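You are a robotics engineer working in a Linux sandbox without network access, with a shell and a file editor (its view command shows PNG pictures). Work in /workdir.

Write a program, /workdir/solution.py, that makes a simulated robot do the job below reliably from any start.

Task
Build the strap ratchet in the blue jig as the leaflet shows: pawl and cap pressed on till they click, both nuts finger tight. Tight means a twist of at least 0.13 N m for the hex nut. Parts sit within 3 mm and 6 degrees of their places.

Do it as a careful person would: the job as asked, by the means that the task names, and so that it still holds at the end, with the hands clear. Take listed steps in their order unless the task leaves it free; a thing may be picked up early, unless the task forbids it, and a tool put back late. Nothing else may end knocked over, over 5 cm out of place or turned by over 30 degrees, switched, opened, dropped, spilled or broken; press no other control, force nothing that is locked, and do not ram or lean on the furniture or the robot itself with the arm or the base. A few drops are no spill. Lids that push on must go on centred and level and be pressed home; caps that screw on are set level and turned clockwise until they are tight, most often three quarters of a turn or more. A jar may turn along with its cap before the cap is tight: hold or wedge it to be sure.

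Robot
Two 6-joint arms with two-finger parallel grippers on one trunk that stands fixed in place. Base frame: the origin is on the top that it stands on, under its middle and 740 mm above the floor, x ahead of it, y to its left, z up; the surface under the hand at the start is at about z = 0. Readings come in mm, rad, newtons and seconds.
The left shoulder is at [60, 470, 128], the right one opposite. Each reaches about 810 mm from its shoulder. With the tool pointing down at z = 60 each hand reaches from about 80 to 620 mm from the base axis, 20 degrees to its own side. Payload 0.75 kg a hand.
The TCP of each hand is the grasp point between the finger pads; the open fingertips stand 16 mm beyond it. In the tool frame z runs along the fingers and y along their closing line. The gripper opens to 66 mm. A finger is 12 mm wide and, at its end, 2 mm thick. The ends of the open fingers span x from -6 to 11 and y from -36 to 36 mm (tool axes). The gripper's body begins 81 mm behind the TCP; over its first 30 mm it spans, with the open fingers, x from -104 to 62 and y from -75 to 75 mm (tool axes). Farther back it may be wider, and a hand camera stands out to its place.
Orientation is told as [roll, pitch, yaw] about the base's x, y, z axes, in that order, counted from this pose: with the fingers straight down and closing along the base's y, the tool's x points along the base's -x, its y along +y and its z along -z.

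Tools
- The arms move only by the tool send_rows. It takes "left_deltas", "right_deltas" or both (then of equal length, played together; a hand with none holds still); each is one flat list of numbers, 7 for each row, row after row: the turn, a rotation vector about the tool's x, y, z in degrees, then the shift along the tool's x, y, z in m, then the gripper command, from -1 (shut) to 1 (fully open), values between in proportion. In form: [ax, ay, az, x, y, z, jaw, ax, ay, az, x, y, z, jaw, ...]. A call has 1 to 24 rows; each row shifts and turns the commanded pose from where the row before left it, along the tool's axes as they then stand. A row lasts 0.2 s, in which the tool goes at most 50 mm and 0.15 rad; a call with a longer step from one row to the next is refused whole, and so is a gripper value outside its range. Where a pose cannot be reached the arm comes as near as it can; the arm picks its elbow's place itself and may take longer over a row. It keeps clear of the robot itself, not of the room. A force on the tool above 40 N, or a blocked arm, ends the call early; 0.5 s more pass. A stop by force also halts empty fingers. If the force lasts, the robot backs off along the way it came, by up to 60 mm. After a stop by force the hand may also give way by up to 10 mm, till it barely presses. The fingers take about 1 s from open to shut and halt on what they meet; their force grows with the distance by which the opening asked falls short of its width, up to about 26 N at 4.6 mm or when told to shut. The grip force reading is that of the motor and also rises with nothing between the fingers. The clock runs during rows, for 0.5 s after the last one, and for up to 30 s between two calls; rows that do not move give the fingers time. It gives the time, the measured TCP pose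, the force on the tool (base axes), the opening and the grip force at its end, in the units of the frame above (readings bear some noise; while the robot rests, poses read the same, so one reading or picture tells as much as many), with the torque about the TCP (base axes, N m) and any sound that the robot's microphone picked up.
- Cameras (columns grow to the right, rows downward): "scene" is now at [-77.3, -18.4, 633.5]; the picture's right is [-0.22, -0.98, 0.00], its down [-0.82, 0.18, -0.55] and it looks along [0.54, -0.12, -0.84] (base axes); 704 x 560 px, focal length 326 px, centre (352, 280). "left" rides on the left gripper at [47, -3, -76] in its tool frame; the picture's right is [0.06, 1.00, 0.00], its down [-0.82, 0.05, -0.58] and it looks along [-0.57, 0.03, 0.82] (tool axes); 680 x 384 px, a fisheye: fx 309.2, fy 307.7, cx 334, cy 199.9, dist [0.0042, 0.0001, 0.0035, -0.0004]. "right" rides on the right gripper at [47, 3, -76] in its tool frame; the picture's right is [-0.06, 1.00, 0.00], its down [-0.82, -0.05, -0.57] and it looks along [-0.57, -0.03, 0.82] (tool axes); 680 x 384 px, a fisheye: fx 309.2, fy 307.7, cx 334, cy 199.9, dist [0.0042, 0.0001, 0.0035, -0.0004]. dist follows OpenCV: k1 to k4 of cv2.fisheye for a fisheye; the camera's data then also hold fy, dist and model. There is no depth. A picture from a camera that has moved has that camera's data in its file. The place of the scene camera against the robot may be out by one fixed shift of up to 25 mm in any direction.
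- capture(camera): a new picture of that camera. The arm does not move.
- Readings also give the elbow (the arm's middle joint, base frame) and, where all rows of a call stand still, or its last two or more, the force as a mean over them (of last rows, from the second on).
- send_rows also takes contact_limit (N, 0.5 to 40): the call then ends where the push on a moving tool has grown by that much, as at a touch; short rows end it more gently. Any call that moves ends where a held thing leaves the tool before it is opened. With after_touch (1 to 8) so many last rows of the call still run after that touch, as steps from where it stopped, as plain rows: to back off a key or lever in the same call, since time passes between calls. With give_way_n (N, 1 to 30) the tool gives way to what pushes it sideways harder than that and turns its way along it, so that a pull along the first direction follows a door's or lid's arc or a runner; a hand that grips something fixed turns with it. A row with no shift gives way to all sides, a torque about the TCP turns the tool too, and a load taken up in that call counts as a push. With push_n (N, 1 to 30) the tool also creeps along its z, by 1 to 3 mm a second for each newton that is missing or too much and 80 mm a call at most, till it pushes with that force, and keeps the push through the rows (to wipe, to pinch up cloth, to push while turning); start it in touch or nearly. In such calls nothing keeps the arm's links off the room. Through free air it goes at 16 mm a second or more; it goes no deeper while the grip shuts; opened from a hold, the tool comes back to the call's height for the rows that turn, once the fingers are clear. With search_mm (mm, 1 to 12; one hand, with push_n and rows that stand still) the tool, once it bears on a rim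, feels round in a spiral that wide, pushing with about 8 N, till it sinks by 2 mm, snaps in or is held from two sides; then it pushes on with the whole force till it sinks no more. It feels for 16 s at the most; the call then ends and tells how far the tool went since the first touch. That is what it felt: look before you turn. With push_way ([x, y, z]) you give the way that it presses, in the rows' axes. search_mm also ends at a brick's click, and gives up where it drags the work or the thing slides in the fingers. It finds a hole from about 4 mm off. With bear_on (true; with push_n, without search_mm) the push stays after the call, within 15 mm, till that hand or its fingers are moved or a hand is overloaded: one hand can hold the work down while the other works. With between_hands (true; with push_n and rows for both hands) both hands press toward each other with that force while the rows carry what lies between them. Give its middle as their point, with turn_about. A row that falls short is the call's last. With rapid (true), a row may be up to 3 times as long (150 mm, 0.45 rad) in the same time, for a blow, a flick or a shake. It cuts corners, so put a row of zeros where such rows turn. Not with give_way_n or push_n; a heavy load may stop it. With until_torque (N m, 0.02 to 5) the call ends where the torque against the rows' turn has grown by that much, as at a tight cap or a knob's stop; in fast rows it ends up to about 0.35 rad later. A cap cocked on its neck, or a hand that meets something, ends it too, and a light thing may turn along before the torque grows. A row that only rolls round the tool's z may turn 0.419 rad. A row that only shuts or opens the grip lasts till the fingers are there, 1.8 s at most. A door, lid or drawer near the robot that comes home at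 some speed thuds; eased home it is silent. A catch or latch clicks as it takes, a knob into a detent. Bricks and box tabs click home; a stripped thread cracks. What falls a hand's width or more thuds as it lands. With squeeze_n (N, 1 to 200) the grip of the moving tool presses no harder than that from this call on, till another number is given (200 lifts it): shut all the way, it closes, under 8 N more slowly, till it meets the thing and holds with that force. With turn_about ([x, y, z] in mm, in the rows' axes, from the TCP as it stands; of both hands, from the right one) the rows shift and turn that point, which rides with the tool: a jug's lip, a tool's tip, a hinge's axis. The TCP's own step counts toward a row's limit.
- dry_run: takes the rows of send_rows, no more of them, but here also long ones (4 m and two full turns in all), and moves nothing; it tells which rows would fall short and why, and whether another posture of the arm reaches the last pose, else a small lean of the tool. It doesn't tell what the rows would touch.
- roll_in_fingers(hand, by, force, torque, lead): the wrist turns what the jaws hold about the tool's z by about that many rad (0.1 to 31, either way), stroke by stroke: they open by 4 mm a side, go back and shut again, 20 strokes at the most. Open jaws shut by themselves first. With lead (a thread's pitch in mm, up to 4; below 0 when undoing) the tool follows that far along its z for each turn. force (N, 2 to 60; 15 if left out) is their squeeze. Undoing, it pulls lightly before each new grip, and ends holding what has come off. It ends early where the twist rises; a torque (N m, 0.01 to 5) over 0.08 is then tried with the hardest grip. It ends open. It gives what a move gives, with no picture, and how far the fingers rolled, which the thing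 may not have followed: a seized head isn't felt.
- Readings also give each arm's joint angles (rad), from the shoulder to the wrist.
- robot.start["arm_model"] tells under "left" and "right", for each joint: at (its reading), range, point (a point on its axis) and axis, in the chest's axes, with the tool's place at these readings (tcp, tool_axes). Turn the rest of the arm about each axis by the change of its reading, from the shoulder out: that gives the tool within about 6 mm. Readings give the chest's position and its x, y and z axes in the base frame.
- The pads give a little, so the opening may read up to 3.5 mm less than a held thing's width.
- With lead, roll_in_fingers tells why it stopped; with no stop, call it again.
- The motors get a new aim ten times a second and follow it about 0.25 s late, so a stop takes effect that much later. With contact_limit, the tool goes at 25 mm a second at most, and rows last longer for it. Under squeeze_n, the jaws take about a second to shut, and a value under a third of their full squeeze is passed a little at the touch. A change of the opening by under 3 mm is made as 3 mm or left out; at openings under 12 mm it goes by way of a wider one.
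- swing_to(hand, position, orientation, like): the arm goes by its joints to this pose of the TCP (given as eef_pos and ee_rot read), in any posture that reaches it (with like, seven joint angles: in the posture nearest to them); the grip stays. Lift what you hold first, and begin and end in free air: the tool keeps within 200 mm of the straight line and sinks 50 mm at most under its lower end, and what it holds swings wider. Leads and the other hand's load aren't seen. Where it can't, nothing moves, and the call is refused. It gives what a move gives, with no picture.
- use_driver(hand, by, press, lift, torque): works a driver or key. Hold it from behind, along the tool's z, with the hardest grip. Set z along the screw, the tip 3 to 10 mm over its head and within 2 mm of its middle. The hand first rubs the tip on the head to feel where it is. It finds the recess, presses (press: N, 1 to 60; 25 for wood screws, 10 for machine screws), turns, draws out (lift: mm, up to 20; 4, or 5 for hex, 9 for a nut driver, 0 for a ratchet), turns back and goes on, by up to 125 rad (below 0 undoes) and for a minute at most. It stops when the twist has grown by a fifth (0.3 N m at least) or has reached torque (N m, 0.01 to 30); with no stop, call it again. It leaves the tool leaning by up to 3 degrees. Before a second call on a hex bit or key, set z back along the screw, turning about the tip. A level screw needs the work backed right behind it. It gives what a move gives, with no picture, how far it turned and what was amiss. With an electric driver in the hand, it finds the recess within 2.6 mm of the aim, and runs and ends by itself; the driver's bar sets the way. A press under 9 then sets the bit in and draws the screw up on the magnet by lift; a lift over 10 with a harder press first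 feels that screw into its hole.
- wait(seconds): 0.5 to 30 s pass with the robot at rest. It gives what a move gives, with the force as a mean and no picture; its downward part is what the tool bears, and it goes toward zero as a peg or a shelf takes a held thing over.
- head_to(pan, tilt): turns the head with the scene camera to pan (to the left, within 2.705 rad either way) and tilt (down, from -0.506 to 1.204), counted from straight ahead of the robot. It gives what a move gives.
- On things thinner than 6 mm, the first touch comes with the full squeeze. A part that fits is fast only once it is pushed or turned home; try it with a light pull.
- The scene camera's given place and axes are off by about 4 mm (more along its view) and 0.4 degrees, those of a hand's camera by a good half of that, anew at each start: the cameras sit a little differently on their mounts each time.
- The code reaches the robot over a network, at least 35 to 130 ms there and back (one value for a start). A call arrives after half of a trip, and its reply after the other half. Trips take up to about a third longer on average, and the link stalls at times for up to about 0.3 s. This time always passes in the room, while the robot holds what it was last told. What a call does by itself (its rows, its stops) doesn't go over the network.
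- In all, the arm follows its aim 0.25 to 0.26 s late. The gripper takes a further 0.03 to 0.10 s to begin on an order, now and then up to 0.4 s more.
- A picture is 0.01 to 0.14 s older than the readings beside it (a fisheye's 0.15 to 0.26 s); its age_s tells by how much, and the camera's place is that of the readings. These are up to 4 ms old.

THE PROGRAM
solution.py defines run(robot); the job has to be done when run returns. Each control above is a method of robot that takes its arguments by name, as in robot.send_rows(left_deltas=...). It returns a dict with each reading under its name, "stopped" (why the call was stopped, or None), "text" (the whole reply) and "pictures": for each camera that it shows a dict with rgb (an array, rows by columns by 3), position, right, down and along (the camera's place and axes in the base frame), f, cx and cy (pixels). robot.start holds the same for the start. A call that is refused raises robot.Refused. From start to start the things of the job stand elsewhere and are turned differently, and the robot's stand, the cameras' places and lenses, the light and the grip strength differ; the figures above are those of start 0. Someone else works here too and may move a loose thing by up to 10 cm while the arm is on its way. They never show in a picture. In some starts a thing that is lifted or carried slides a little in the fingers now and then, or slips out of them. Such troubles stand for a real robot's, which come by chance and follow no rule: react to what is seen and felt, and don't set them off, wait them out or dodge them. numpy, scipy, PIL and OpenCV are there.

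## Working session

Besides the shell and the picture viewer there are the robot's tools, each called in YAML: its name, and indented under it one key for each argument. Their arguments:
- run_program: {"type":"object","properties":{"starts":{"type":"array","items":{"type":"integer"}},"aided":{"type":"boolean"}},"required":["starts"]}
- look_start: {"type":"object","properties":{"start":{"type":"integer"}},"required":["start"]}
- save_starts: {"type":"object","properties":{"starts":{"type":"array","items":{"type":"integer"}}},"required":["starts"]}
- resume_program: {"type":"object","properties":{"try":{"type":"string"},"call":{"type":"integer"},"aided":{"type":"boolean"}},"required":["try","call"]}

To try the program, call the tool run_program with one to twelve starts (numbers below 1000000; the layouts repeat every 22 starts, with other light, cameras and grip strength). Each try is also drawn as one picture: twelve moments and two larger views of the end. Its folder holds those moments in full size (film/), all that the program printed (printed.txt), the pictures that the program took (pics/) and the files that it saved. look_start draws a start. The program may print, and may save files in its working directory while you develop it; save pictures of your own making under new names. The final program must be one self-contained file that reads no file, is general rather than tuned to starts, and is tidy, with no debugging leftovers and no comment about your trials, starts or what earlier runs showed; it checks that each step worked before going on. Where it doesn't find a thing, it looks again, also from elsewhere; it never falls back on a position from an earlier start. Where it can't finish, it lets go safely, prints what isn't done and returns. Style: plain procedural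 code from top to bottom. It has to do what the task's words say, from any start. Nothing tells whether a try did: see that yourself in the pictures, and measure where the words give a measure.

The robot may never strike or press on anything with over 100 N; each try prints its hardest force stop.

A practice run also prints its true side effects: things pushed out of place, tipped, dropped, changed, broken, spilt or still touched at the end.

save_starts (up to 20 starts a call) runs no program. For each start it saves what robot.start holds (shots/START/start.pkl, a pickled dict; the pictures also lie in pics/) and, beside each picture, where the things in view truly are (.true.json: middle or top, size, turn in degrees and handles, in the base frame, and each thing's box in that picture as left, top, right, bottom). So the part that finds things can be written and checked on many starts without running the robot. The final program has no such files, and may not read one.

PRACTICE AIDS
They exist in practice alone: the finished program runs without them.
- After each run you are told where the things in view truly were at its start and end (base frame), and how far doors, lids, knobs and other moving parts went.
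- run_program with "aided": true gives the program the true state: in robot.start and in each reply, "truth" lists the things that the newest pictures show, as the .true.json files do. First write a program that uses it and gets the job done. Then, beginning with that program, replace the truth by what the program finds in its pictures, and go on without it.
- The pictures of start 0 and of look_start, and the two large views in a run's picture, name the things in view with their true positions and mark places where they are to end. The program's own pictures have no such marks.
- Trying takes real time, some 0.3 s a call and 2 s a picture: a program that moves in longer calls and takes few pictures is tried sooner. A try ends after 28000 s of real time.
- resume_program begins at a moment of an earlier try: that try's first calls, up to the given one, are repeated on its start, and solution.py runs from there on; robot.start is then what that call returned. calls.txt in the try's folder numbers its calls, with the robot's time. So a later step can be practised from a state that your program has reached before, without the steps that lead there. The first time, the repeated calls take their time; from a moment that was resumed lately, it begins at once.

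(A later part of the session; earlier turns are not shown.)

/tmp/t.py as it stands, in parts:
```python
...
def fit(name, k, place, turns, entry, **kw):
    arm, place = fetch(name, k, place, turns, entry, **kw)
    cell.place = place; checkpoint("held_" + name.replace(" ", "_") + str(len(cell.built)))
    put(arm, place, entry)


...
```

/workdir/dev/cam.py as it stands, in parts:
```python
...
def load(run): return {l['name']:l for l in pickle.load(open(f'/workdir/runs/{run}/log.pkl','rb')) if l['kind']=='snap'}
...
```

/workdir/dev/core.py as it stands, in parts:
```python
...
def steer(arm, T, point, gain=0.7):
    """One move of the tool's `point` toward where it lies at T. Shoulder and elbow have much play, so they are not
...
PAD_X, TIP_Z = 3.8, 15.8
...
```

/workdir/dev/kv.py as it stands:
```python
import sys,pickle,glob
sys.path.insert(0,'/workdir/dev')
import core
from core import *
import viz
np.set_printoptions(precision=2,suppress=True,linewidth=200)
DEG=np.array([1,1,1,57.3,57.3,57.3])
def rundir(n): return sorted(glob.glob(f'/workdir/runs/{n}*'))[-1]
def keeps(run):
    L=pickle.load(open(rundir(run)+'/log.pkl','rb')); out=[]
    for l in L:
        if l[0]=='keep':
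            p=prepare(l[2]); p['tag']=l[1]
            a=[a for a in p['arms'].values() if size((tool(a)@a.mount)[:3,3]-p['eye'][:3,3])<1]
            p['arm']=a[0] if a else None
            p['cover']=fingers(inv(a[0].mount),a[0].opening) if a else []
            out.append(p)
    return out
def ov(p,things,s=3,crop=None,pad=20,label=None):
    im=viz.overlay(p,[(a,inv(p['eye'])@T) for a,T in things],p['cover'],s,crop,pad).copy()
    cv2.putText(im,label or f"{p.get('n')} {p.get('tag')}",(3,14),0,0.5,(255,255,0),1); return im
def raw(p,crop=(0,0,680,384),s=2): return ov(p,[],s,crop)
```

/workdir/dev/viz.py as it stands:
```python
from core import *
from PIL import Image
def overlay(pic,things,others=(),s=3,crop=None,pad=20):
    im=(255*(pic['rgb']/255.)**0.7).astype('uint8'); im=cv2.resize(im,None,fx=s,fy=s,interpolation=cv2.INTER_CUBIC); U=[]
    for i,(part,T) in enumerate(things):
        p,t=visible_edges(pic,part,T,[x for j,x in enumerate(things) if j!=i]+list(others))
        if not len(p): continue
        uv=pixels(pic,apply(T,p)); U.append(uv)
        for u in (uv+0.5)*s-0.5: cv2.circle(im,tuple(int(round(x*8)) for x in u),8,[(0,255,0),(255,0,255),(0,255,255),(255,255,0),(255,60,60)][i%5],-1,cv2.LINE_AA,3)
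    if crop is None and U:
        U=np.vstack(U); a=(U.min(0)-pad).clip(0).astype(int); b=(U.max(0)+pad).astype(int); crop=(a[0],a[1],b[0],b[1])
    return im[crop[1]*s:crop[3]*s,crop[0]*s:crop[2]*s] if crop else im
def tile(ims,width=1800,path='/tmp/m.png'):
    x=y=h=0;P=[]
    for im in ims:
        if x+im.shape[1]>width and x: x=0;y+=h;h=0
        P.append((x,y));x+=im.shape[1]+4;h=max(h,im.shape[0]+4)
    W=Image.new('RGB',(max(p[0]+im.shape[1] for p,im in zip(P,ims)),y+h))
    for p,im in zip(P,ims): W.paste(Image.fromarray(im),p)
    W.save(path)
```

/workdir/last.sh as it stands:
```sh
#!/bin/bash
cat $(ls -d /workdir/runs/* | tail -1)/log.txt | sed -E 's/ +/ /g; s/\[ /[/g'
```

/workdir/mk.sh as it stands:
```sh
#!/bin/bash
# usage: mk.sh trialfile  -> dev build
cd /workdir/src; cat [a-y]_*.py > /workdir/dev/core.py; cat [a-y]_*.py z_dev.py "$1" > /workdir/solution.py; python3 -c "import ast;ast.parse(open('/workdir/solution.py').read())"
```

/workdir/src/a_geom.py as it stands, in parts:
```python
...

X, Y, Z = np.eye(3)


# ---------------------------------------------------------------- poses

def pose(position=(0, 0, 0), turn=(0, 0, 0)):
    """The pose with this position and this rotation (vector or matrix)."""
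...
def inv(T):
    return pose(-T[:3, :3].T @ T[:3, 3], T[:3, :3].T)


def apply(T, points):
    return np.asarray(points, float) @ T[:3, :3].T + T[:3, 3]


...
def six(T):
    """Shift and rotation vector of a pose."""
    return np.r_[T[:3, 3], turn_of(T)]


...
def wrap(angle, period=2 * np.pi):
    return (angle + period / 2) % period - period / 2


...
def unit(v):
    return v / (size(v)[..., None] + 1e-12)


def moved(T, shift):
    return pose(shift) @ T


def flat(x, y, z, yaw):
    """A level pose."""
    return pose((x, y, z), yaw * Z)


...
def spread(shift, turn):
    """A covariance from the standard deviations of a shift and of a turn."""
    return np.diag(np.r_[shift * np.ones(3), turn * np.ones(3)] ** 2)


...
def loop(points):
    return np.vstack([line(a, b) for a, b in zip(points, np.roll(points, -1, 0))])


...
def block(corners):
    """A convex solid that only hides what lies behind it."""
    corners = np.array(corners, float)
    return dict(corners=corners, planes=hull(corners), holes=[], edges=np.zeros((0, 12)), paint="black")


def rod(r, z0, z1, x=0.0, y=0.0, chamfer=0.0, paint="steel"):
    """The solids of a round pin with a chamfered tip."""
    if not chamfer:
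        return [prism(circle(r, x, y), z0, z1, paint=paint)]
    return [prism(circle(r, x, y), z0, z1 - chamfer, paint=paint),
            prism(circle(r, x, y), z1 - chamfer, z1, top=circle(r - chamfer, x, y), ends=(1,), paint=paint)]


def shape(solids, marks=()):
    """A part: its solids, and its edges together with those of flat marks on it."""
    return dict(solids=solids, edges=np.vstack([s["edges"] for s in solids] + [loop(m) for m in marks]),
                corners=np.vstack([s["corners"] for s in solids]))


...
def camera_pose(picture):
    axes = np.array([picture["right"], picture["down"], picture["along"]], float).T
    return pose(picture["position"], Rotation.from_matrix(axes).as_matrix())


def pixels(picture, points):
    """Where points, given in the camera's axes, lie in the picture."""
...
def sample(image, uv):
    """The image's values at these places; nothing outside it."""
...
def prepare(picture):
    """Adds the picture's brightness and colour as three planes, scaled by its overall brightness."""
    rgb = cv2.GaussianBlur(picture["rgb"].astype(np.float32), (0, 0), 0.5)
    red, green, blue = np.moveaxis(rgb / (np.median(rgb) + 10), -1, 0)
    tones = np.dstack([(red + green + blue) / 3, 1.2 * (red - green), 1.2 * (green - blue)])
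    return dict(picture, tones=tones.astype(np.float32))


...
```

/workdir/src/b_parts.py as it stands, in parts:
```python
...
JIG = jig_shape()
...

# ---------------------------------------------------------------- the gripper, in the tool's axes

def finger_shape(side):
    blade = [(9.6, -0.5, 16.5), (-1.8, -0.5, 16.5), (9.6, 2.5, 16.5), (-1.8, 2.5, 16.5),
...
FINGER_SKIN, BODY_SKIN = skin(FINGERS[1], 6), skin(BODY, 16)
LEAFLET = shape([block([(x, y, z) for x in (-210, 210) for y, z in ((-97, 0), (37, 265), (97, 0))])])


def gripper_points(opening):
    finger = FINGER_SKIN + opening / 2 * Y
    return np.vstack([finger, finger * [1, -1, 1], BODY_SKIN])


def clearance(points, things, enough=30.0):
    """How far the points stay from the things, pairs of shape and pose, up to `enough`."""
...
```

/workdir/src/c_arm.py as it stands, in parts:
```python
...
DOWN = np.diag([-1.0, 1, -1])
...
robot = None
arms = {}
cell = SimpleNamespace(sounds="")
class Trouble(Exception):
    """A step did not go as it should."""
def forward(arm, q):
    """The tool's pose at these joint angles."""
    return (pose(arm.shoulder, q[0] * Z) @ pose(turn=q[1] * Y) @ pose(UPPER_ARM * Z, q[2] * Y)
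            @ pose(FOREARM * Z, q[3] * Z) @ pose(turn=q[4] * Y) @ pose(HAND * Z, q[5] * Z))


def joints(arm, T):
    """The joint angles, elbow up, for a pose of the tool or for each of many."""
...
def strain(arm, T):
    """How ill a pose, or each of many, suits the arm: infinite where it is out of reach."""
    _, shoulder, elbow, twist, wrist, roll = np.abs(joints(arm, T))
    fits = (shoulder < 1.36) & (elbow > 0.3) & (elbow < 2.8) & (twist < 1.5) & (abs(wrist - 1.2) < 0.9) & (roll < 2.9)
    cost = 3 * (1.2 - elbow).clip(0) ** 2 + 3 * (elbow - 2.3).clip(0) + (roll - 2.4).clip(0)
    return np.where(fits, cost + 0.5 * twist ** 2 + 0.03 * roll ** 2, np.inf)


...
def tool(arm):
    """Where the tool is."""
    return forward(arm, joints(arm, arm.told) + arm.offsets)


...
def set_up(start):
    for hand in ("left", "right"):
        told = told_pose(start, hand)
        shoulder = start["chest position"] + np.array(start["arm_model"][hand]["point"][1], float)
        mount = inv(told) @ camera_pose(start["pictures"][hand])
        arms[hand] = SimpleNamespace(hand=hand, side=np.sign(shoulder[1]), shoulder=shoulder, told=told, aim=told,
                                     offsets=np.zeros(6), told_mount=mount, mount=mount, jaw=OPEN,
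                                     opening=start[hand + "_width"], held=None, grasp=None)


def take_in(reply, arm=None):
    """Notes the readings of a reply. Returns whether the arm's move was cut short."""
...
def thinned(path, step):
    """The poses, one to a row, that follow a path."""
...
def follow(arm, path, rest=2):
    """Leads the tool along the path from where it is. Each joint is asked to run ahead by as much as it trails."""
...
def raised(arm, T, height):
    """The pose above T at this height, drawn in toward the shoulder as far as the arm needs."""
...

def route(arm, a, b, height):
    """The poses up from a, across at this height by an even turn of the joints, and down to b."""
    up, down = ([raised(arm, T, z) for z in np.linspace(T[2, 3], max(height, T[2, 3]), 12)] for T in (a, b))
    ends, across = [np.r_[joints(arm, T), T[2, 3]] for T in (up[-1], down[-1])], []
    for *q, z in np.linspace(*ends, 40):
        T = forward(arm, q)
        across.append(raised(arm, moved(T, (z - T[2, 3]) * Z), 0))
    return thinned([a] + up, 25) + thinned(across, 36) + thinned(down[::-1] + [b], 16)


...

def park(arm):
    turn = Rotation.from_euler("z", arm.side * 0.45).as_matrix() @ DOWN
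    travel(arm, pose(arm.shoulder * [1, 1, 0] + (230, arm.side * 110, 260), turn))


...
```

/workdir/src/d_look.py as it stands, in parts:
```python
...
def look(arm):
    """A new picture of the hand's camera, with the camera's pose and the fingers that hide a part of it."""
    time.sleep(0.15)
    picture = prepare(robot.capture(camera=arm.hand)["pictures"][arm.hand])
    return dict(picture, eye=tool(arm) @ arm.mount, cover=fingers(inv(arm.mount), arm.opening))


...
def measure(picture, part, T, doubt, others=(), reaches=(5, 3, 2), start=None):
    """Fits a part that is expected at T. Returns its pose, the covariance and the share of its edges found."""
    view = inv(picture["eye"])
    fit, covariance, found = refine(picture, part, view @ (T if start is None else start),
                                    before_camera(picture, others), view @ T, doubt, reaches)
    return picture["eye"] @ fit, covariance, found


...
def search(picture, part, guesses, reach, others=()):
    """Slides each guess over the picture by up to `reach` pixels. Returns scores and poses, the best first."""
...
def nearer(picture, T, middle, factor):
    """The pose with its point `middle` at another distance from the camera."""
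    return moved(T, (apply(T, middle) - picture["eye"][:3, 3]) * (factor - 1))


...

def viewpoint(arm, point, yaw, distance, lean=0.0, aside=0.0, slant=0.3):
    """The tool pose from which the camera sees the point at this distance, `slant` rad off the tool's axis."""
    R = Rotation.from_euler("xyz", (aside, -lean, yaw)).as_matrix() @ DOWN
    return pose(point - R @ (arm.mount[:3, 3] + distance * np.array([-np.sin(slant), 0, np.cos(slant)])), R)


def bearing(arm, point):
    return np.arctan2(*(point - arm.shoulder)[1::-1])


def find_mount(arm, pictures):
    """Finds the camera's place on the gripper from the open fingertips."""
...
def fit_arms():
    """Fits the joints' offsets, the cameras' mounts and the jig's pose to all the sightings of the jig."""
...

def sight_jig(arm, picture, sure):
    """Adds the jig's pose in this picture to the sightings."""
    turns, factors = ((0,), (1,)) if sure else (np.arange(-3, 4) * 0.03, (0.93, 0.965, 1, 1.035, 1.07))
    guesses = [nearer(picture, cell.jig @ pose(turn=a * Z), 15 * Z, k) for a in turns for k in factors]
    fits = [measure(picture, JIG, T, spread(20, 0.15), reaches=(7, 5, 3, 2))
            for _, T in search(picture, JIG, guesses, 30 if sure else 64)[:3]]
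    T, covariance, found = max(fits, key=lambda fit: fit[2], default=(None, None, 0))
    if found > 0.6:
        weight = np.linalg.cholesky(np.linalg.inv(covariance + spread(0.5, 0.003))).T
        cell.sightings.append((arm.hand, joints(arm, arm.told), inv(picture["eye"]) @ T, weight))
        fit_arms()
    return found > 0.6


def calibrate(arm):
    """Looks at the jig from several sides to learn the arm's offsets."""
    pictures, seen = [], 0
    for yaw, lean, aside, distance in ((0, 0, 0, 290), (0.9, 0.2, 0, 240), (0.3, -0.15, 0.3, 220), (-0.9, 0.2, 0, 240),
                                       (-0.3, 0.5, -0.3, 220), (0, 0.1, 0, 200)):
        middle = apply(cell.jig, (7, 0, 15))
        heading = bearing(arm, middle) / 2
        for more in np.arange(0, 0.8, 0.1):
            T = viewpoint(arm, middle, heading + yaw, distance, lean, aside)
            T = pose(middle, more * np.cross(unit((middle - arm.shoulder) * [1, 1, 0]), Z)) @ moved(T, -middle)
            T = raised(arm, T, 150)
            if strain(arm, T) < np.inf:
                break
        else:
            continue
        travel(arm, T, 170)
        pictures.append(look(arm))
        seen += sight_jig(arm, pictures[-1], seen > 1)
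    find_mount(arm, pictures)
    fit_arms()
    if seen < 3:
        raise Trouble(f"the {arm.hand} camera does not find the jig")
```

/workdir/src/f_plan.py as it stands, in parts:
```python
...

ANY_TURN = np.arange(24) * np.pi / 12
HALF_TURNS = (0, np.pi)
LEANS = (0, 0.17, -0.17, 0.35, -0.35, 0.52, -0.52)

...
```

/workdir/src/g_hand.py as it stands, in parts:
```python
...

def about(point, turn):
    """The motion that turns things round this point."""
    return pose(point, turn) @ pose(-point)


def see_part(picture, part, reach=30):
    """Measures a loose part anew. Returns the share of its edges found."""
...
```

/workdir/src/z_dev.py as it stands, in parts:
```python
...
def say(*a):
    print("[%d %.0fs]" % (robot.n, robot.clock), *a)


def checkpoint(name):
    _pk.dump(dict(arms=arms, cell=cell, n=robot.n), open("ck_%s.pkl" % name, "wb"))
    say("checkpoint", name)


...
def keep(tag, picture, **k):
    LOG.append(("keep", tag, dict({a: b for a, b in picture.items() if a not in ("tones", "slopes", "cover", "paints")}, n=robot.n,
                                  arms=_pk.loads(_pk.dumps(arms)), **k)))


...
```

resume_program:
  try: "034_start17"
  call: 489

```text
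start 17: the program ran to its end; ended at 842 s after 24 calls; force stops 0; side effects: rt arm up is still touched; picture: runs/035_start17/film.png
truly, at the start (base frame, mm): slotted spool middle [438.0, -43.0, 49.0], turned -127.0 degrees; lower handle arm middle [404.0, 322.0, 67.0], turned -81.0 degrees; toothed wheel middle [350.0, -240.0, 23.0], turned -90.0 degrees; lower frame plate middle [331.0, 306.0, 59.0], turned -81.0 degrees; spacer sleeve middle [260.0, 35.0, 27.0], turned 105.0 degrees; handle grip middle [177.0, -396.0, 35.0], turned -3.0 degrees; upper frame plate middle [257.0, 295.0, 28.0], turned -81.0 degrees; toothed wheel middle [350.0, -340.0, 23.0], turned -90.0 degrees; upper handle arm middle [182.0, 289.0, 23.0], turned -81.0 degrees; locking pawl middle [563.0, -358.0, 7.0], turned 120.0 degrees; spool cap middle [176.0, -323.0, 7.0], turned -126.0 degrees; hex nut middle [265.0, -264.0, 15.0], turned -56.0 degrees; hex nut middle [451.0, 8.0, 6.0], turned 116.0 degrees; plate rest middle [296.0, 304.0, 11.0], turned -81.0 degrees; ratchet parts board middle [350.0, -300.0, 14.0], turned -90.0 degrees; leaflet middle [630.0, -64.0, 133.0], turned -90.0 degrees
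truly, at the end (base frame, mm): slotted spool middle [350.0, 0.0, 65.0], turned -88.0 degrees; lower handle arm middle [351.0, -54.0, 72.0], turned -89.0 degrees; lower frame plate middle [350.0, 47.0, 72.0], turned -90.0 degrees; spacer sleeve middle [351.0, 99.0, 65.0], turned 67.0 degrees; handle grip middle [352.0, -114.0, 65.0], turned 55.0 degrees; upper frame plate middle [350.0, 47.0, 99.0], turned -90.0 degrees; toothed wheel middle [350.0, 0.0, 98.0], turned -89.0 degrees; upper handle arm middle [351.0, -54.0, 102.0], turned -89.0 degrees; locking pawl middle [352.0, 44.0, 103.0], turned -91.0 degrees; spool cap middle [351.0, 0.0, 113.0], turned 82.0 degrees; hex nut middle [351.0, -114.0, 110.0], turned 141.0 degrees; ratchet parts board middle [350.0, -300.0, 14.0], turned -90.0 degrees; leaflet middle [630.0, -64.0, 133.0], turned -90.0 degrees; plate rest middle [296.0, 304.0, 11.0], turned -81.0 degrees
.   5. -17.] q5 -0.92 w 29.9 0.1 tq -0.02
[513 842s] nut 0.6433470603396503 [ -0.47  -1.39   0.22   0.36  -0.22 -16.63]
[513 842s] end wall 151 cpu 1
```

```bash
cd /workdir && ./last.sh | grep -v "jig found\|checkpoint" | cut -c1-200
```

```text
[491 815s] nut 0.7207367612548233 [-1. 0.34 0.34] 0.24160481094082228
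[492 817s] [2.51 -1.9 -3.7 -0.71 1.14 0.16]
[493 818s] [2.67 -1.61 -4.01 -0.38 0.16 -0.35]
[494 819s] [2.4 -1.6 -4. -0.35 0.04 -0.35]
[495 821s] shut tips [-1.2 2.4 0.24] tilt 0.3 dq [-6. -14. -12. -5. 7. -18.] q5 -1.32 w 18.0 25.2 tq 0.0
[496 822s] ramp tips [-1.3 2.48 0.25] tilt 0.4 dq [-5. -15. -11. -6. 6. -31.] q5 -1.31 w 18.0 26.0 tq 0.21
[497 823s] ramp tips [-1.4 2.46 0.25] tilt 0.3 dq [-5. -16. -10. -6. 6. -40.] q5 -1.29 w 18.0 25.8 tq 0.29
[498 824s] ramp tips [-1.46 2.35 0.25] tilt 0.3 dq [-4. -17. -7. -6. 4. -44.] q5 -1.27 w 18.0 25.6 tq 0.28
[499 826s] ramp tips [-2.03 2.39 0.14] tilt 0.3 dq [-4. -17. -8. -5. 5. -39.] q5 -1.24 w 18.0 25.5 tq 0.33
[500 827s] ramp tips [-2.11 2.33 0.14] tilt 0.4 dq [-3. -16. -8. -6. 7. -42.] q5 -1.22 w 18.2 26.0 tq 0.31
[501 828s] ramp tips [-2.33 2.39 0.15] tilt 0.4 dq [-2. -18. -7. -6. 5. -44.] q5 -1.20 w 18.2 25.8 tq 0.36
[502 829s] ramp tips [-2.42 2.34 0.14] tilt 0.4 dq [-2. -17. -7. -7. 7. -39.] q5 -1.17 w 18.2 26.5 tq 0.34
[503 831s] ramp tips [-2.61 2.3 0.25] tilt 0.4 dq [-1. -19. -5. -7. 6. -42.] q5 -1.14 w 18.2 25.7 tq 0.38
[504 832s] ramp tips [-2.65 2.39 0.24] tilt 0.4 dq [-1. -18. -6. -6. 7. -41.] q5 -1.12 w 18.2 25.8 tq 0.32
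[505 833s] ramp tips [-2.75 2.39 0.24] tilt 0.3 dq [-2. -20. -4. -5. 4. -42.] q5 -1.10 w 18.2 26.5 tq 0.35
[506 834s] ramp tips [-2.82 2.36 0.25] tilt 0.4 dq [-0. -20. -3. -7. 4. -42.] q5 -1.07 w 18.2 26.2 tq 0.37
[507 836s] ramp tips [-3.15 2.35 0.25] tilt 0.4 dq [0. -20. -3. -7. 5. -44.] q5 -1.05 w 18.2 25.7 tq 0.38
[508 837s] ramp tips [-3.16 2.35 0.24] tilt 0.4 dq [-0. -20. -4. -6. 6. -43.] q5 -1.02 w 18.2 25.7 tq 0.42
[509 838s] ramp tips [-2.95 2.31 0.04] tilt 0.4 dq [-1. -20. -3. -6. 5. -49.] q5 -1.00 w 18.2 25.9 tq 0.39
[510 839s] ramp tips [-2.97 2.4 0.14] tilt 0.4 dq [-0. -20. -3. -6. 6. -46.] q5 -0.98 w 18.4 25.8 tq 0.46
[511 840s] ramp tips [-2.96 2.41 0.14] tilt 0.4 dq [0. -21. -2. -6. 5. -49.] q5 -0.95 w 18.4 25.6 tq 0.47
[512 842s] open tips [-4.58 2.8 0.14] tilt 0.3 dq [2. -21. -1. -4. 5. -17.] q5 -0.92 w 29.9 0.1 tq -0.02
[513 842s] nut 0.6433470603396503 [-0.47 -1.39 0.22 0.36 -0.22 -16.63]
[513 842s] end wall 151 cpu 1
```

```bash
cd /workdir
cat > dev/r11.py <<'EOF'
import sys,pickle,json
sys.path.insert(0,'/workdir/dev')
from kv import *
import collections
D=collections.defaultdict(list)
for s in range(22):
    th=json.load(open(f'/workdir/shots/{s}/pics/000_scene.true.json'))['things']
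    for t in th: D[t['name']].append(t['centre']+[t['yaw']])
    l=[t for t in th if t['name']=='leaflet']
    print(s,len(th),[(np.round(t['centre']).astype(int).tolist(),round(t['yaw'])) for t in th if t['name'] in('leaflet','plate rest','ratchet parts board')])
for k,v in D.items(): v=np.array(v); print(k,len(v),v.min(0),v.max(0))
print([ (t['name'],t.get('size')) for t in th if t['name'] in('leaflet','plate rest','ratchet parts board')])
ims=[pickle.load(open(f'/workdir/shots/{s}/start.pkl','rb'))['pictures']['scene']['rgb'] for s in (1,4,8,13,15,20)]
viz.tile(ims,2200)
EOF
python3 dev/r11.py
```

```text
0 16 [([205, 193, 11], -99), ([519, -18, 133], -88), ([287, -393, 14], -77)]
1 15 [([321, 382, 11], -84), ([311, -231, 14], -86)]
2 16 [([335, -235, 14], -89), ([358, 335, 11], -98), ([645, 117, 133], -93)]
3 16 [([317, 357, 11], -104), ([381, -160, 14], -79), ([663, 12, 133], -90)]
4 16 [([319, 310, 11], -70), ([366, -324, 14], -87), ([642, 75, 133], -86)]
5 16 [([358, -217, 14], -88), ([336, 387, 11], -67), ([652, 38, 133], -92)]
6 16 [([327, 305, 11], -64), ([633, -22, 133], -91), ([340, -317, 14], -88)]
7 16 [([350, -200, 14], -90), ([326, 349, 11], -96), ([617, 171, 133], -86)]
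8 16 [([385, -431, 14], -79), ([290, 213, 11], -94), ([632, -63, 133], -87)]
9 16 [([319, 253, 11], -70), ([350, -300, 14], -90), ([627, -16, 133], -86)]
10 16 [([300, -350, 14], -90), ([255, 252, 11], -76), ([591, -139, 133], -96)]
11 16 [([350, -300, 14], -90), ([313, 256, 11], -98), ([646, 54, 133], -96)]
12 16 [([334, -255, 14], -92), ([361, 326, 11], -69), ([659, 93, 133], -89)]
13 15 [([364, -219, 14], -83), ([354, 313, 11], -85), ([627, 72, 133], -89)]
14 16 [([350, -200, 14], -90), ([370, 374, 11], -85), ([666, 199, 133], -90)]
15 16 [([569, 45, 133], -89), ([256, 269, 11], -89), ([302, -394, 14], -80)]
16 16 [([300, -350, 14], -90), ([599, -141, 133], -89), ([191, 249, 11], -68)]
17 16 [([296, 304, 11], -81), ([350, -300, 14], -90), ([630, -64, 133], -90)]
18 16 [([248, 204, 11], -116), ([333, -410, 14], -89), ([656, -145, 133], -93)]
19 16 [([359, -164, 14], -91), ([355, 395, 11], -109), ([657, 95, 133], -87)]
20 16 [([363, -297, 14], -91), ([349, 318, 11], -82), ([660, 83, 133], -91)]
21 16 [([350, -200, 14], -90), ([334, 336, 11], -97), ([650, 189, 133], -87)]
slotted spool 22 [  60. -390.   49. -173.] [539.  63.  58. 161.]
lower handle arm 22 [ 292.  158.   67. -116.] [479. 432.  67. -64.]
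toothed wheel 44 [ 273. -470.   23.  -92.] [ 393. -101.   23.  -77.]
lower frame plate 22 [ 225.  185.   59. -116.] [405. 398.  59. -64.]
spacer sleeve 21 [  12. -418.   27. -131.] [474. 158.  36. 158.]
handle grip 22 [  93. -569.   14. -153.] [630. -45.  44. 158.]
upper frame plate 22 [ 155.  196.   28. -116.] [330. 405.  28. -64.]
upper handle arm 22 [  83.  209.   23. -116.] [255. 434.  23. -64.]
locking pawl 22 [  42. -517.    5. -168.] [581. 115.   7. 178.]
spool cap 22 [ 114. -500.    7. -169.] [606.  44.  16. 161.]
hex nut 44 [  22. -499.    6. -174.] [609. 109.  15. 180.]
plate rest 22 [ 191.  193.   11. -116.] [370. 395.  11. -64.]
leaflet 21 [ 519. -145.  133.  -96.] [666. 199. 133. -86.]
ratchet parts board 22 [ 287. -431.   14.  -92.] [ 385. -160.   14.  -77.]
[('ratchet parts board', [210.0, 250.0, 27.0]), ('plate rest', [180.0, 300.0, 21.0]), ('leaflet', [420.0, 193.0, 265.0])]
```

View /tmp/m.png

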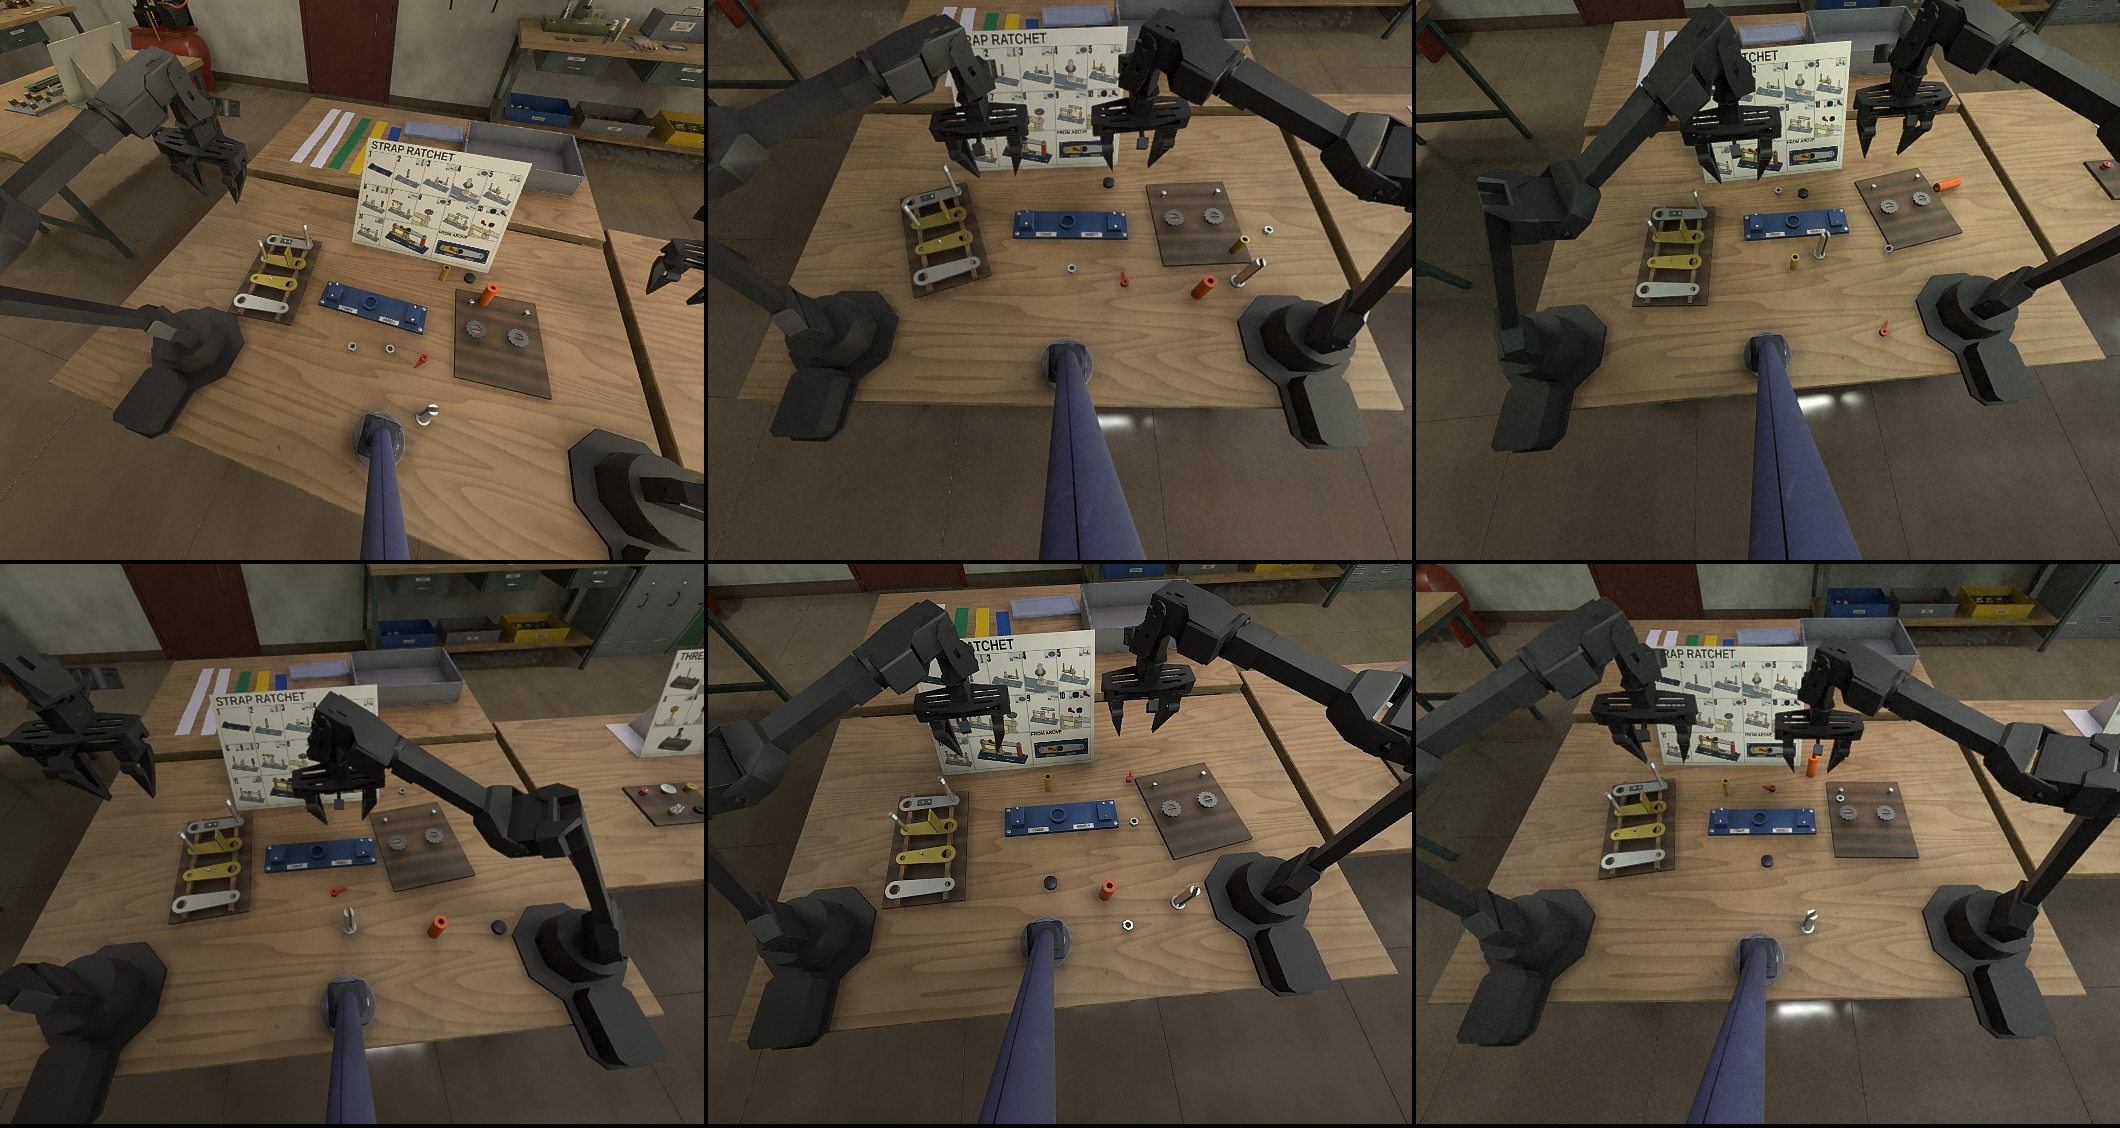

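```bash
cd /workdir && python3 - <<'EOF'
p='/workdir/src/b_parts.py'; s=open(p).read()
s=s.replace('''LEAFLET = shape([block([(x, y, z) for x in (-210, 210) for y, z in ((-97, 0), (37, 265), (97, 0))])])
''','')
s=s.replace('''

# ---------------------------------------------------------------- the gripper''','''
LEAFLET = shape([block([(x, y, z) for x in (-210, 210) for y, z in ((-97, 0), (37, 265), (97, 0))])])
POLE = shape(rod(50, 0, 22) + rod(28, 22, 700))
ARM_BASE = shape(rod(108, 0, 15) + rod(70, 15, 170))


# ---------------------------------------------------------------- the gripper''')
open(p,'w').write(s)

p='/workdir/src/c_arm.py'; s=open(p).read()
a=s.index('def route(arm'); b=s.index('def park(arm')
s=s[:a]+'''def route(arm, a, b, height, tuck):
    """The poses up from a, across at this height by an even turn of the joints, and down to b. With tuck the hand is
    drawn in toward the shoulder by that share on the way."""
    up, down = ([raised(arm, T, z) for z in np.linspace(T[2, 3], max(height, T[2, 3]), 12)] for T in (a, b))
    ends, across = [np.r_[joints(arm, T), T[2, 3]] for T in (up[-1], down[-1])], []
    for k in np.linspace(0, 1, 40):
        *q, z = ends[0] + (ends[1] - ends[0]) * k
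        T = forward(arm, q)
        inward = (arm.shoulder - T[:3, 3]) * [1, 1, 0] * tuck * min(1, 6 * k, 6 - 6 * k)
        across.append(raised(arm, moved(T, (z - T[2, 3]) * Z + inward), 0))
    return thinned([a] + up, 25) + thinned(across, 36) + thinned(down[::-1] + [b], 16)


def leeway(arm, path, enough=25.0):
    """How far the hand and what it holds stay from the furniture at each pose of a path."""
    points = gripper_points(arm.jaw)
    if arm.held:
        points = np.r_[points, apply(arm.grasp, arm.held.shape["corners"])]
    return np.array([clearance(apply(T, points), cell.furniture, enough) for T in path])


def travel(arm, T, height=170.0):
    """Goes up, across with the hand and what it holds above this height, and down to T, round the furniture."""
    if arm.held:
        height = max(height, 135 + max(U[2, 3] - apply(U @ arm.grasp, arm.held.shape["corners"])[:, 2].min()
                                       for U in (tool(arm), T)))
    routes, enough = [], leeway(arm, [tool(arm), T]).min() - 2
    for more, tuck in ((0, 0), (0, 0.15), (60, 0), (0, 0.3), (60, 0.3), (140, 0)):
        path = route(arm, tool(arm), T, height + more, tuck)
        routes.append((leeway(arm, path).min(), path))
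        if routes[-1][0] >= enough:
            break
    gap, path = max(routes, key=lambda found: found[0])
    if len(routes) > 1: say("   route", len(routes), "gap %.0f of %.0f" % (gap, enough))  #D
    if gap < min(enough, 3):
        raise Trouble(f"the {arm.hand} arm finds no free way")
    follow(arm, path)


'''+s[b:]
s=s.replace('''opening=start[hand + "_width"], held=None, grasp=None)
''','''opening=start[hand + "_width"], held=None, grasp=None)
    cell.furniture = [(POLE, np.eye(4))]
    cell.assembly, cell.built, cell.loose, cell.sightings = JIG, [], [], []
''')
open(p,'w').write(s)

p='/workdir/src/d_look.py'; s=open(p).read()
a=s.index('def viewpoint('); b=s.index('def bearing(')
s=s[:a]+'''def overview():
    """Finds the blue jig and the leaflet's page with the scene camera, to within some centimetres."""
    for pan, tilt in ((0, 1.0), (0.3, 0.9), (-0.3, 0.9)):
        robot.head_to(pan=pan, tilt=tilt)
        time.sleep(0.2)
        picture = prepare(robot.capture(camera="scene")["pictures"]["scene"])
        keep("scene", dict(picture, eye=camera_pose(picture)))  #D
        cell.jig = cell.jig_guess = jig_in_scene(picture)
        if cell.jig is not None:
            cell.furniture.append((LEAFLET, leaflet_in_scene(picture)))
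            return
    raise Trouble("the jig is not in sight")


def scene_values(picture, image, points):
    return sample(image, pixels(picture, apply(inv(camera_pose(picture)), points)))


def jig_in_scene(picture):
    grid = np.stack(np.meshgrid(np.arange(100, 560, 2.0), np.arange(-400, 400, 2.0), 12.0), -1)[:, :, 0]
    red, green, blue = np.moveaxis(scene_values(picture, picture["rgb"], grid).astype(float), -1, 0)
    count, labels = cv2.connectedComponents(((blue > 1.2 * red) & (blue > 1.05 * green)).astype(np.uint8))
    for k in range(1, count):
        middle, sides, angle = cv2.minAreaRect(grid[labels == k][:, :2].astype(np.float32))
        if 240 < max(sides) < 330 and 55 < min(sides) < 130:
            yaw = wrap(np.radians(angle + 90 * (sides[1] > sides[0])) + np.pi / 2, np.pi) - np.pi / 2
            return flat(*middle, 0, yaw) @ pose(-7 * X)
    return None


def leaflet_in_scene(picture):
    """The pose at which the page is white inside its border and not outside of it."""
    tones = cv2.GaussianBlur(picture["tones"], (0, 0), 1.5)
    paper = (tones[..., 0] - 2.5 * np.abs(tones[..., 1])).clip(0.3, 1.2)
    inner, outer = (loop(np.array([(-210, -97, 0), (210, -97, 0), (210, 37, 265), (-210, 37, 265)])
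                         + k * np.array([(1, 0.45, 0.9), (-1, 0.45, 0.9), (-1, -0.45, -0.9), (1, -0.45, -0.9)]))[::9, :3]
                    for k in (7, -7))
    places = np.array(list(product(range(420, 800, 6), range(-400, 400, 6), [0])))
    best = (-np.inf, None)
    for yaw in np.radians(np.arange(-114, -65, 3)):
        inside, outside = (scene_values(picture, paper, places[:, None] + apply(flat(0, 0, 0, yaw), points)).mean(1)
                           for points in (inner, outer))
        k = np.argmax(inside - outside)
        best = max(best, ((inside - outside)[k], flat(*places[k], yaw)), key=lambda result: result[0])
    return best[1]


def viewpoint(arm, point, yaw, distance, lean=0.0, aside=0.0, slant=0.3):
    """A tool pose from which the camera sees the point at this distance, `slant` rad off the tool's axis, swung
    toward the shoulder as far as the arm and the furniture ask; None if there is none."""
    R = Rotation.from_euler("xyz", (aside, -lean, yaw)).as_matrix() @ DOWN
    wish = pose(point - R @ (arm.mount[:3, 3] + distance * np.array([-np.sin(slant), 0, np.cos(slant)])), R)
    for swing in np.arange(0, 0.8, 0.1):
        T = raised(arm, about(point, swing * np.cross(unit((point - arm.shoulder) * [1, 1, 0]), Z)) @ wish, 150)
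        if strain(arm, T) < np.inf and leeway(arm, [T], 40)[0] > 30:
            return T
    return None


'''+s[b:]
a=s.index('def sight_jig(')
s=s[:a]+'''def sight_jig(arm, picture, sure):
    """Adds the jig's pose in this picture to the sightings."""
    turns, factors = ((0,), (1,)) if sure else (np.arange(-3, 4) * 0.03, (0.93, 0.965, 1, 1.035, 1.07))
    fits = []
    for way in (0,) if cell.sightings else HALF_TURNS:
        guesses = [nearer(picture, cell.jig @ about(7 * X, (a + way) * Z), 15 * Z, k) for a in turns for k in factors]
        fits += [measure(picture, JIG, T, spread(20, 0.15), reaches=(7, 5, 3, 2))
                 for _, T in search(picture, JIG, guesses, 30 if sure else 64)[:3]]
    T, covariance, found = max(fits, key=lambda fit: fit[2], default=(None, None, 0))
    say("sight", arm.hand, np.array([fit[2] for fit in fits])); keep("sight", picture)  #D
    if found > 0.6:
        if T[:3, 0] @ cell.jig_guess[:3, 0] < 0:
            cell.jig_guess = cell.jig_guess @ about(7 * X, np.pi * Z)
        weight = np.linalg.cholesky(np.linalg.inv(covariance + spread(0.5, 0.003))).T
        cell.sightings.append((arm.hand, joints(arm, arm.told), inv(picture["eye"]) @ T, weight))
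        fit_arms()
    return found > 0.6


def calibrate(arm):
    """Looks at the jig from several sides to learn the arm's offsets."""
    pictures, seen = [], 0
    for yaw, lean, aside, distance in ((0, 0, 0, 290), (0.9, 0.2, 0, 240), (0.3, -0.15, 0.3, 220), (-0.9, 0.2, 0, 240),
                                       (-0.3, 0.5, -0.3, 220), (0, 0.1, 0, 200)):
        middle = apply(cell.jig, (7, 0, 15))
        T = viewpoint(arm, middle, bearing(arm, middle) / 2 + yaw, distance, lean, aside)
        if T is not None:
            travel(arm, T)
            pictures.append(look(arm))
            seen += sight_jig(arm, pictures[-1], seen > 1)
    if seen < 3:
        raise Trouble(f"the {arm.hand} camera does not find the jig")
    find_mount(arm, pictures)
    fit_arms()


def scan(arm):
    """Pictures of all the table within the arm's reach."""
    pictures = []
    for far, angle in ((590, 50), (470, 68), (340, 82), (210, 70), (340, 35), (470, 33), (590, 25), (590, 0), (470, -5),
                       (340, -12), (210, 0)):
        heading = -arm.side * np.radians(angle)
        T = viewpoint(arm, apply(flat(*arm.shoulder[:2], 0, heading), far * X), heading, 340, 0.2, slant=0.25)
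        if T is not None:
            travel(arm, T)
            pictures.append(look(arm))
            keep("scan", pictures[-1])  #D
    return pictures
'''
open(p,'w').write(s)
p='/workdir/src/g_hand.py'; s=open(p).read()
f='''def about(point, turn):
    """The motion that turns things round this point."""
    return pose(point, turn) @ pose(-point)


'''
s=s.replace(f,''); open(p,'w').write(s)
p='/workdir/src/a_geom.py'; s=open(p).read()
s=s.replace('def flat(x',f+'def flat(x')
s=s.replace("X, Y, Z = np.eye(3)\n","X, Y, Z = np.eye(3)\nANY_TURN = np.arange(24) * np.pi / 12\nHALF_TURNS = (0, np.pi)\n")
open(p,'w').write(s)
p='/workdir/src/f_plan.py'; s=open(p).read()
s=s.replace("ANY_TURN = np.arange(24) * np.pi / 12\nHALF_TURNS = (0, np.pi)\n","")
open(p,'w').write(s)
EOF
cat > trials/t12.py <<'EOF'


def trial():
    set_up(robot.start)
    for arm in arms.values(): park(arm)
    overview()
    say("jig", six(cell.jig) * DEG, "leaflet", six(cell.furniture[1][1]) * DEG)
    for arm in arms.values():
        calibrate(arm)
        say(arm.hand, len(cell.sightings), "offsets", arm.offsets * 57.3, "vs tips", six(inv(arm.tip_mount) @ arm.mount) * DEG, "jig", six(cell.jig) * DEG)
        park(arm)
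    print("residual", np.array([six(inv(forward(arms[hand], q + arms[hand].offsets) @ arms[hand].mount @ seen) @ cell.jig) * DEG for hand, q, seen, w in cell.sightings]).std(0))
    checkpoint("cal")
    for arm in arms.values():
        say(len(scan(arm))); park(arm)
    checkpoint("scan")
EOF
./mk.sh /workdir/trials/t12.py; cat > dev/r12.py <<'EOF'
import sys,pickle,json,time
sys.path.insert(0,'/workdir/dev')
from kv import *
for s in range(40):
    th=json.load(open(f'/workdir/shots/{s}/pics/000_scene.true.json'))['things']
    p=prepare(pickle.load(open(f'/workdir/shots/{s}/start.pkl','rb'))['pictures']['scene'])
    t0=time.time(); J=jig_in_scene(p); L=leaflet_in_scene(p)
    l=[t for t in th if t['name']=='leaflet']
    print(s,None if J is None else (six(J)*DEG)[[0,1,5]].round(),(six(L)*DEG)[[0,1,5]].round()-(np.r_[l[0]['centre'][:2],l[0]['yaw']].round() if l else 0),round(time.time()-t0,1))
EOF
python3 dev/r12.py | paste - - | column -t -s$'\t'
```

```text
bash: column: command not found
```

```bash
cd /workdir && python3 dev/r12.py | sed -E 's/ +/ /g' | paste - -
```

```text
0 [242. -86. -90.] [ 3. 14. 1.] 1.4	1 [285. 91. -90.] [600. 2. -90.] 1.3
2 [359. 50. -90.] [ 9. -1. 0.] 1.2	3 [358. 92. -90.] [15. -4. 0.] 1.3
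4 [365. -12. -90.] [24. -7. -1.] 1.2	5 [344. 118. -91.] [ 2. 18. -1.] 1.2
6 [354. -5. -91.] [ 9. -6. -2.] 1.2	7 [332. 116. -91.] [-11. 17. -1.] 1.2
8 [ 365. -111. -90.] [ 16. -13. 0.] 1.2	9 [327. 6. -91.] [-15. 6. -1.] 1.1
10 [312. -34. -90.] [27. 15. 0.] 1.1	11 [360. -8. -90.] [ 20. -10. 0.] 1.2
12 [330. 39. -91.] [-11. -13. -1.] 1.1	13 [338. 41. -90.] [ 9. -4. 5.] 1.2
14 [319. 106. -91.] [-30. 1. 0.] 1.2	15 [287. -34. -89.] [-5. 17. 2.] 1.2
16 [282. -39. -90.] [-5. 11. -1.] 1.2	17 [352. -6. -90.] [ 0. -6. -3.] 1.2
18 [351. -85. -90.] [ 4. 15. 0.] 1.2	19 [335. 116. -90.] [-9. 21. 0.] 1.2
20 [352. 19. -90.] [ 6. 21. 1.] 1.2	21 [357. 109. -91.] [10. 5. 0.] 1.2
22 [259. -86. -90.] [15. 14. 1.] 1.2	23 [313. 103. -90.] [624. 14. -90.] 1.2
24 [328. 50. -90.] [-9. 5. 0.] 1.2	25 [365. 84. -91.] [ 27. -16. 0.] 1.2
26 [344. -3. -90.] [ 0. 5. -1.] 1.2	27 [343. 121. -90.] [ 8. 30. -1.] 1.2
28 [363. -3. -90.] [21. -6. -2.] 1.2	29 [340. 110. -90.] [-5. 11. -1.] 1.2
30 [344. -79. -90.] [ 4. 23. 0.] 1.2	31 [345. -13. -90.] [ 3. -6. -1.] 1.2
32 [316. -45. -90.] [21. 9. -3.] 1.2	33 [322. -11. -90.] [-22. -10. 0.] 1.2
34 [337. 44. -91.] [ 1. -7. -1.] 1.2	35 [352. 71. -90.] [15. 26. -1.] 1.2
36 [328. 104. -90.] [-18. 7. 0.] 1.2	37 [302. -32. -90.] [ 7. 17. -1.] 1.2
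38 [302. -59. -90.] [13. -7. -1.] 1.2	39 [340. 14. -90.] [ 0. 18. 0.] 1.2
```

```bash
cd /workdir
./mk.sh /workdir/trials/t12.py; nproc; df -h /workdir | tail -1
```

```text
2
/dev/vda        252G  2.6G   79G   4% /
```

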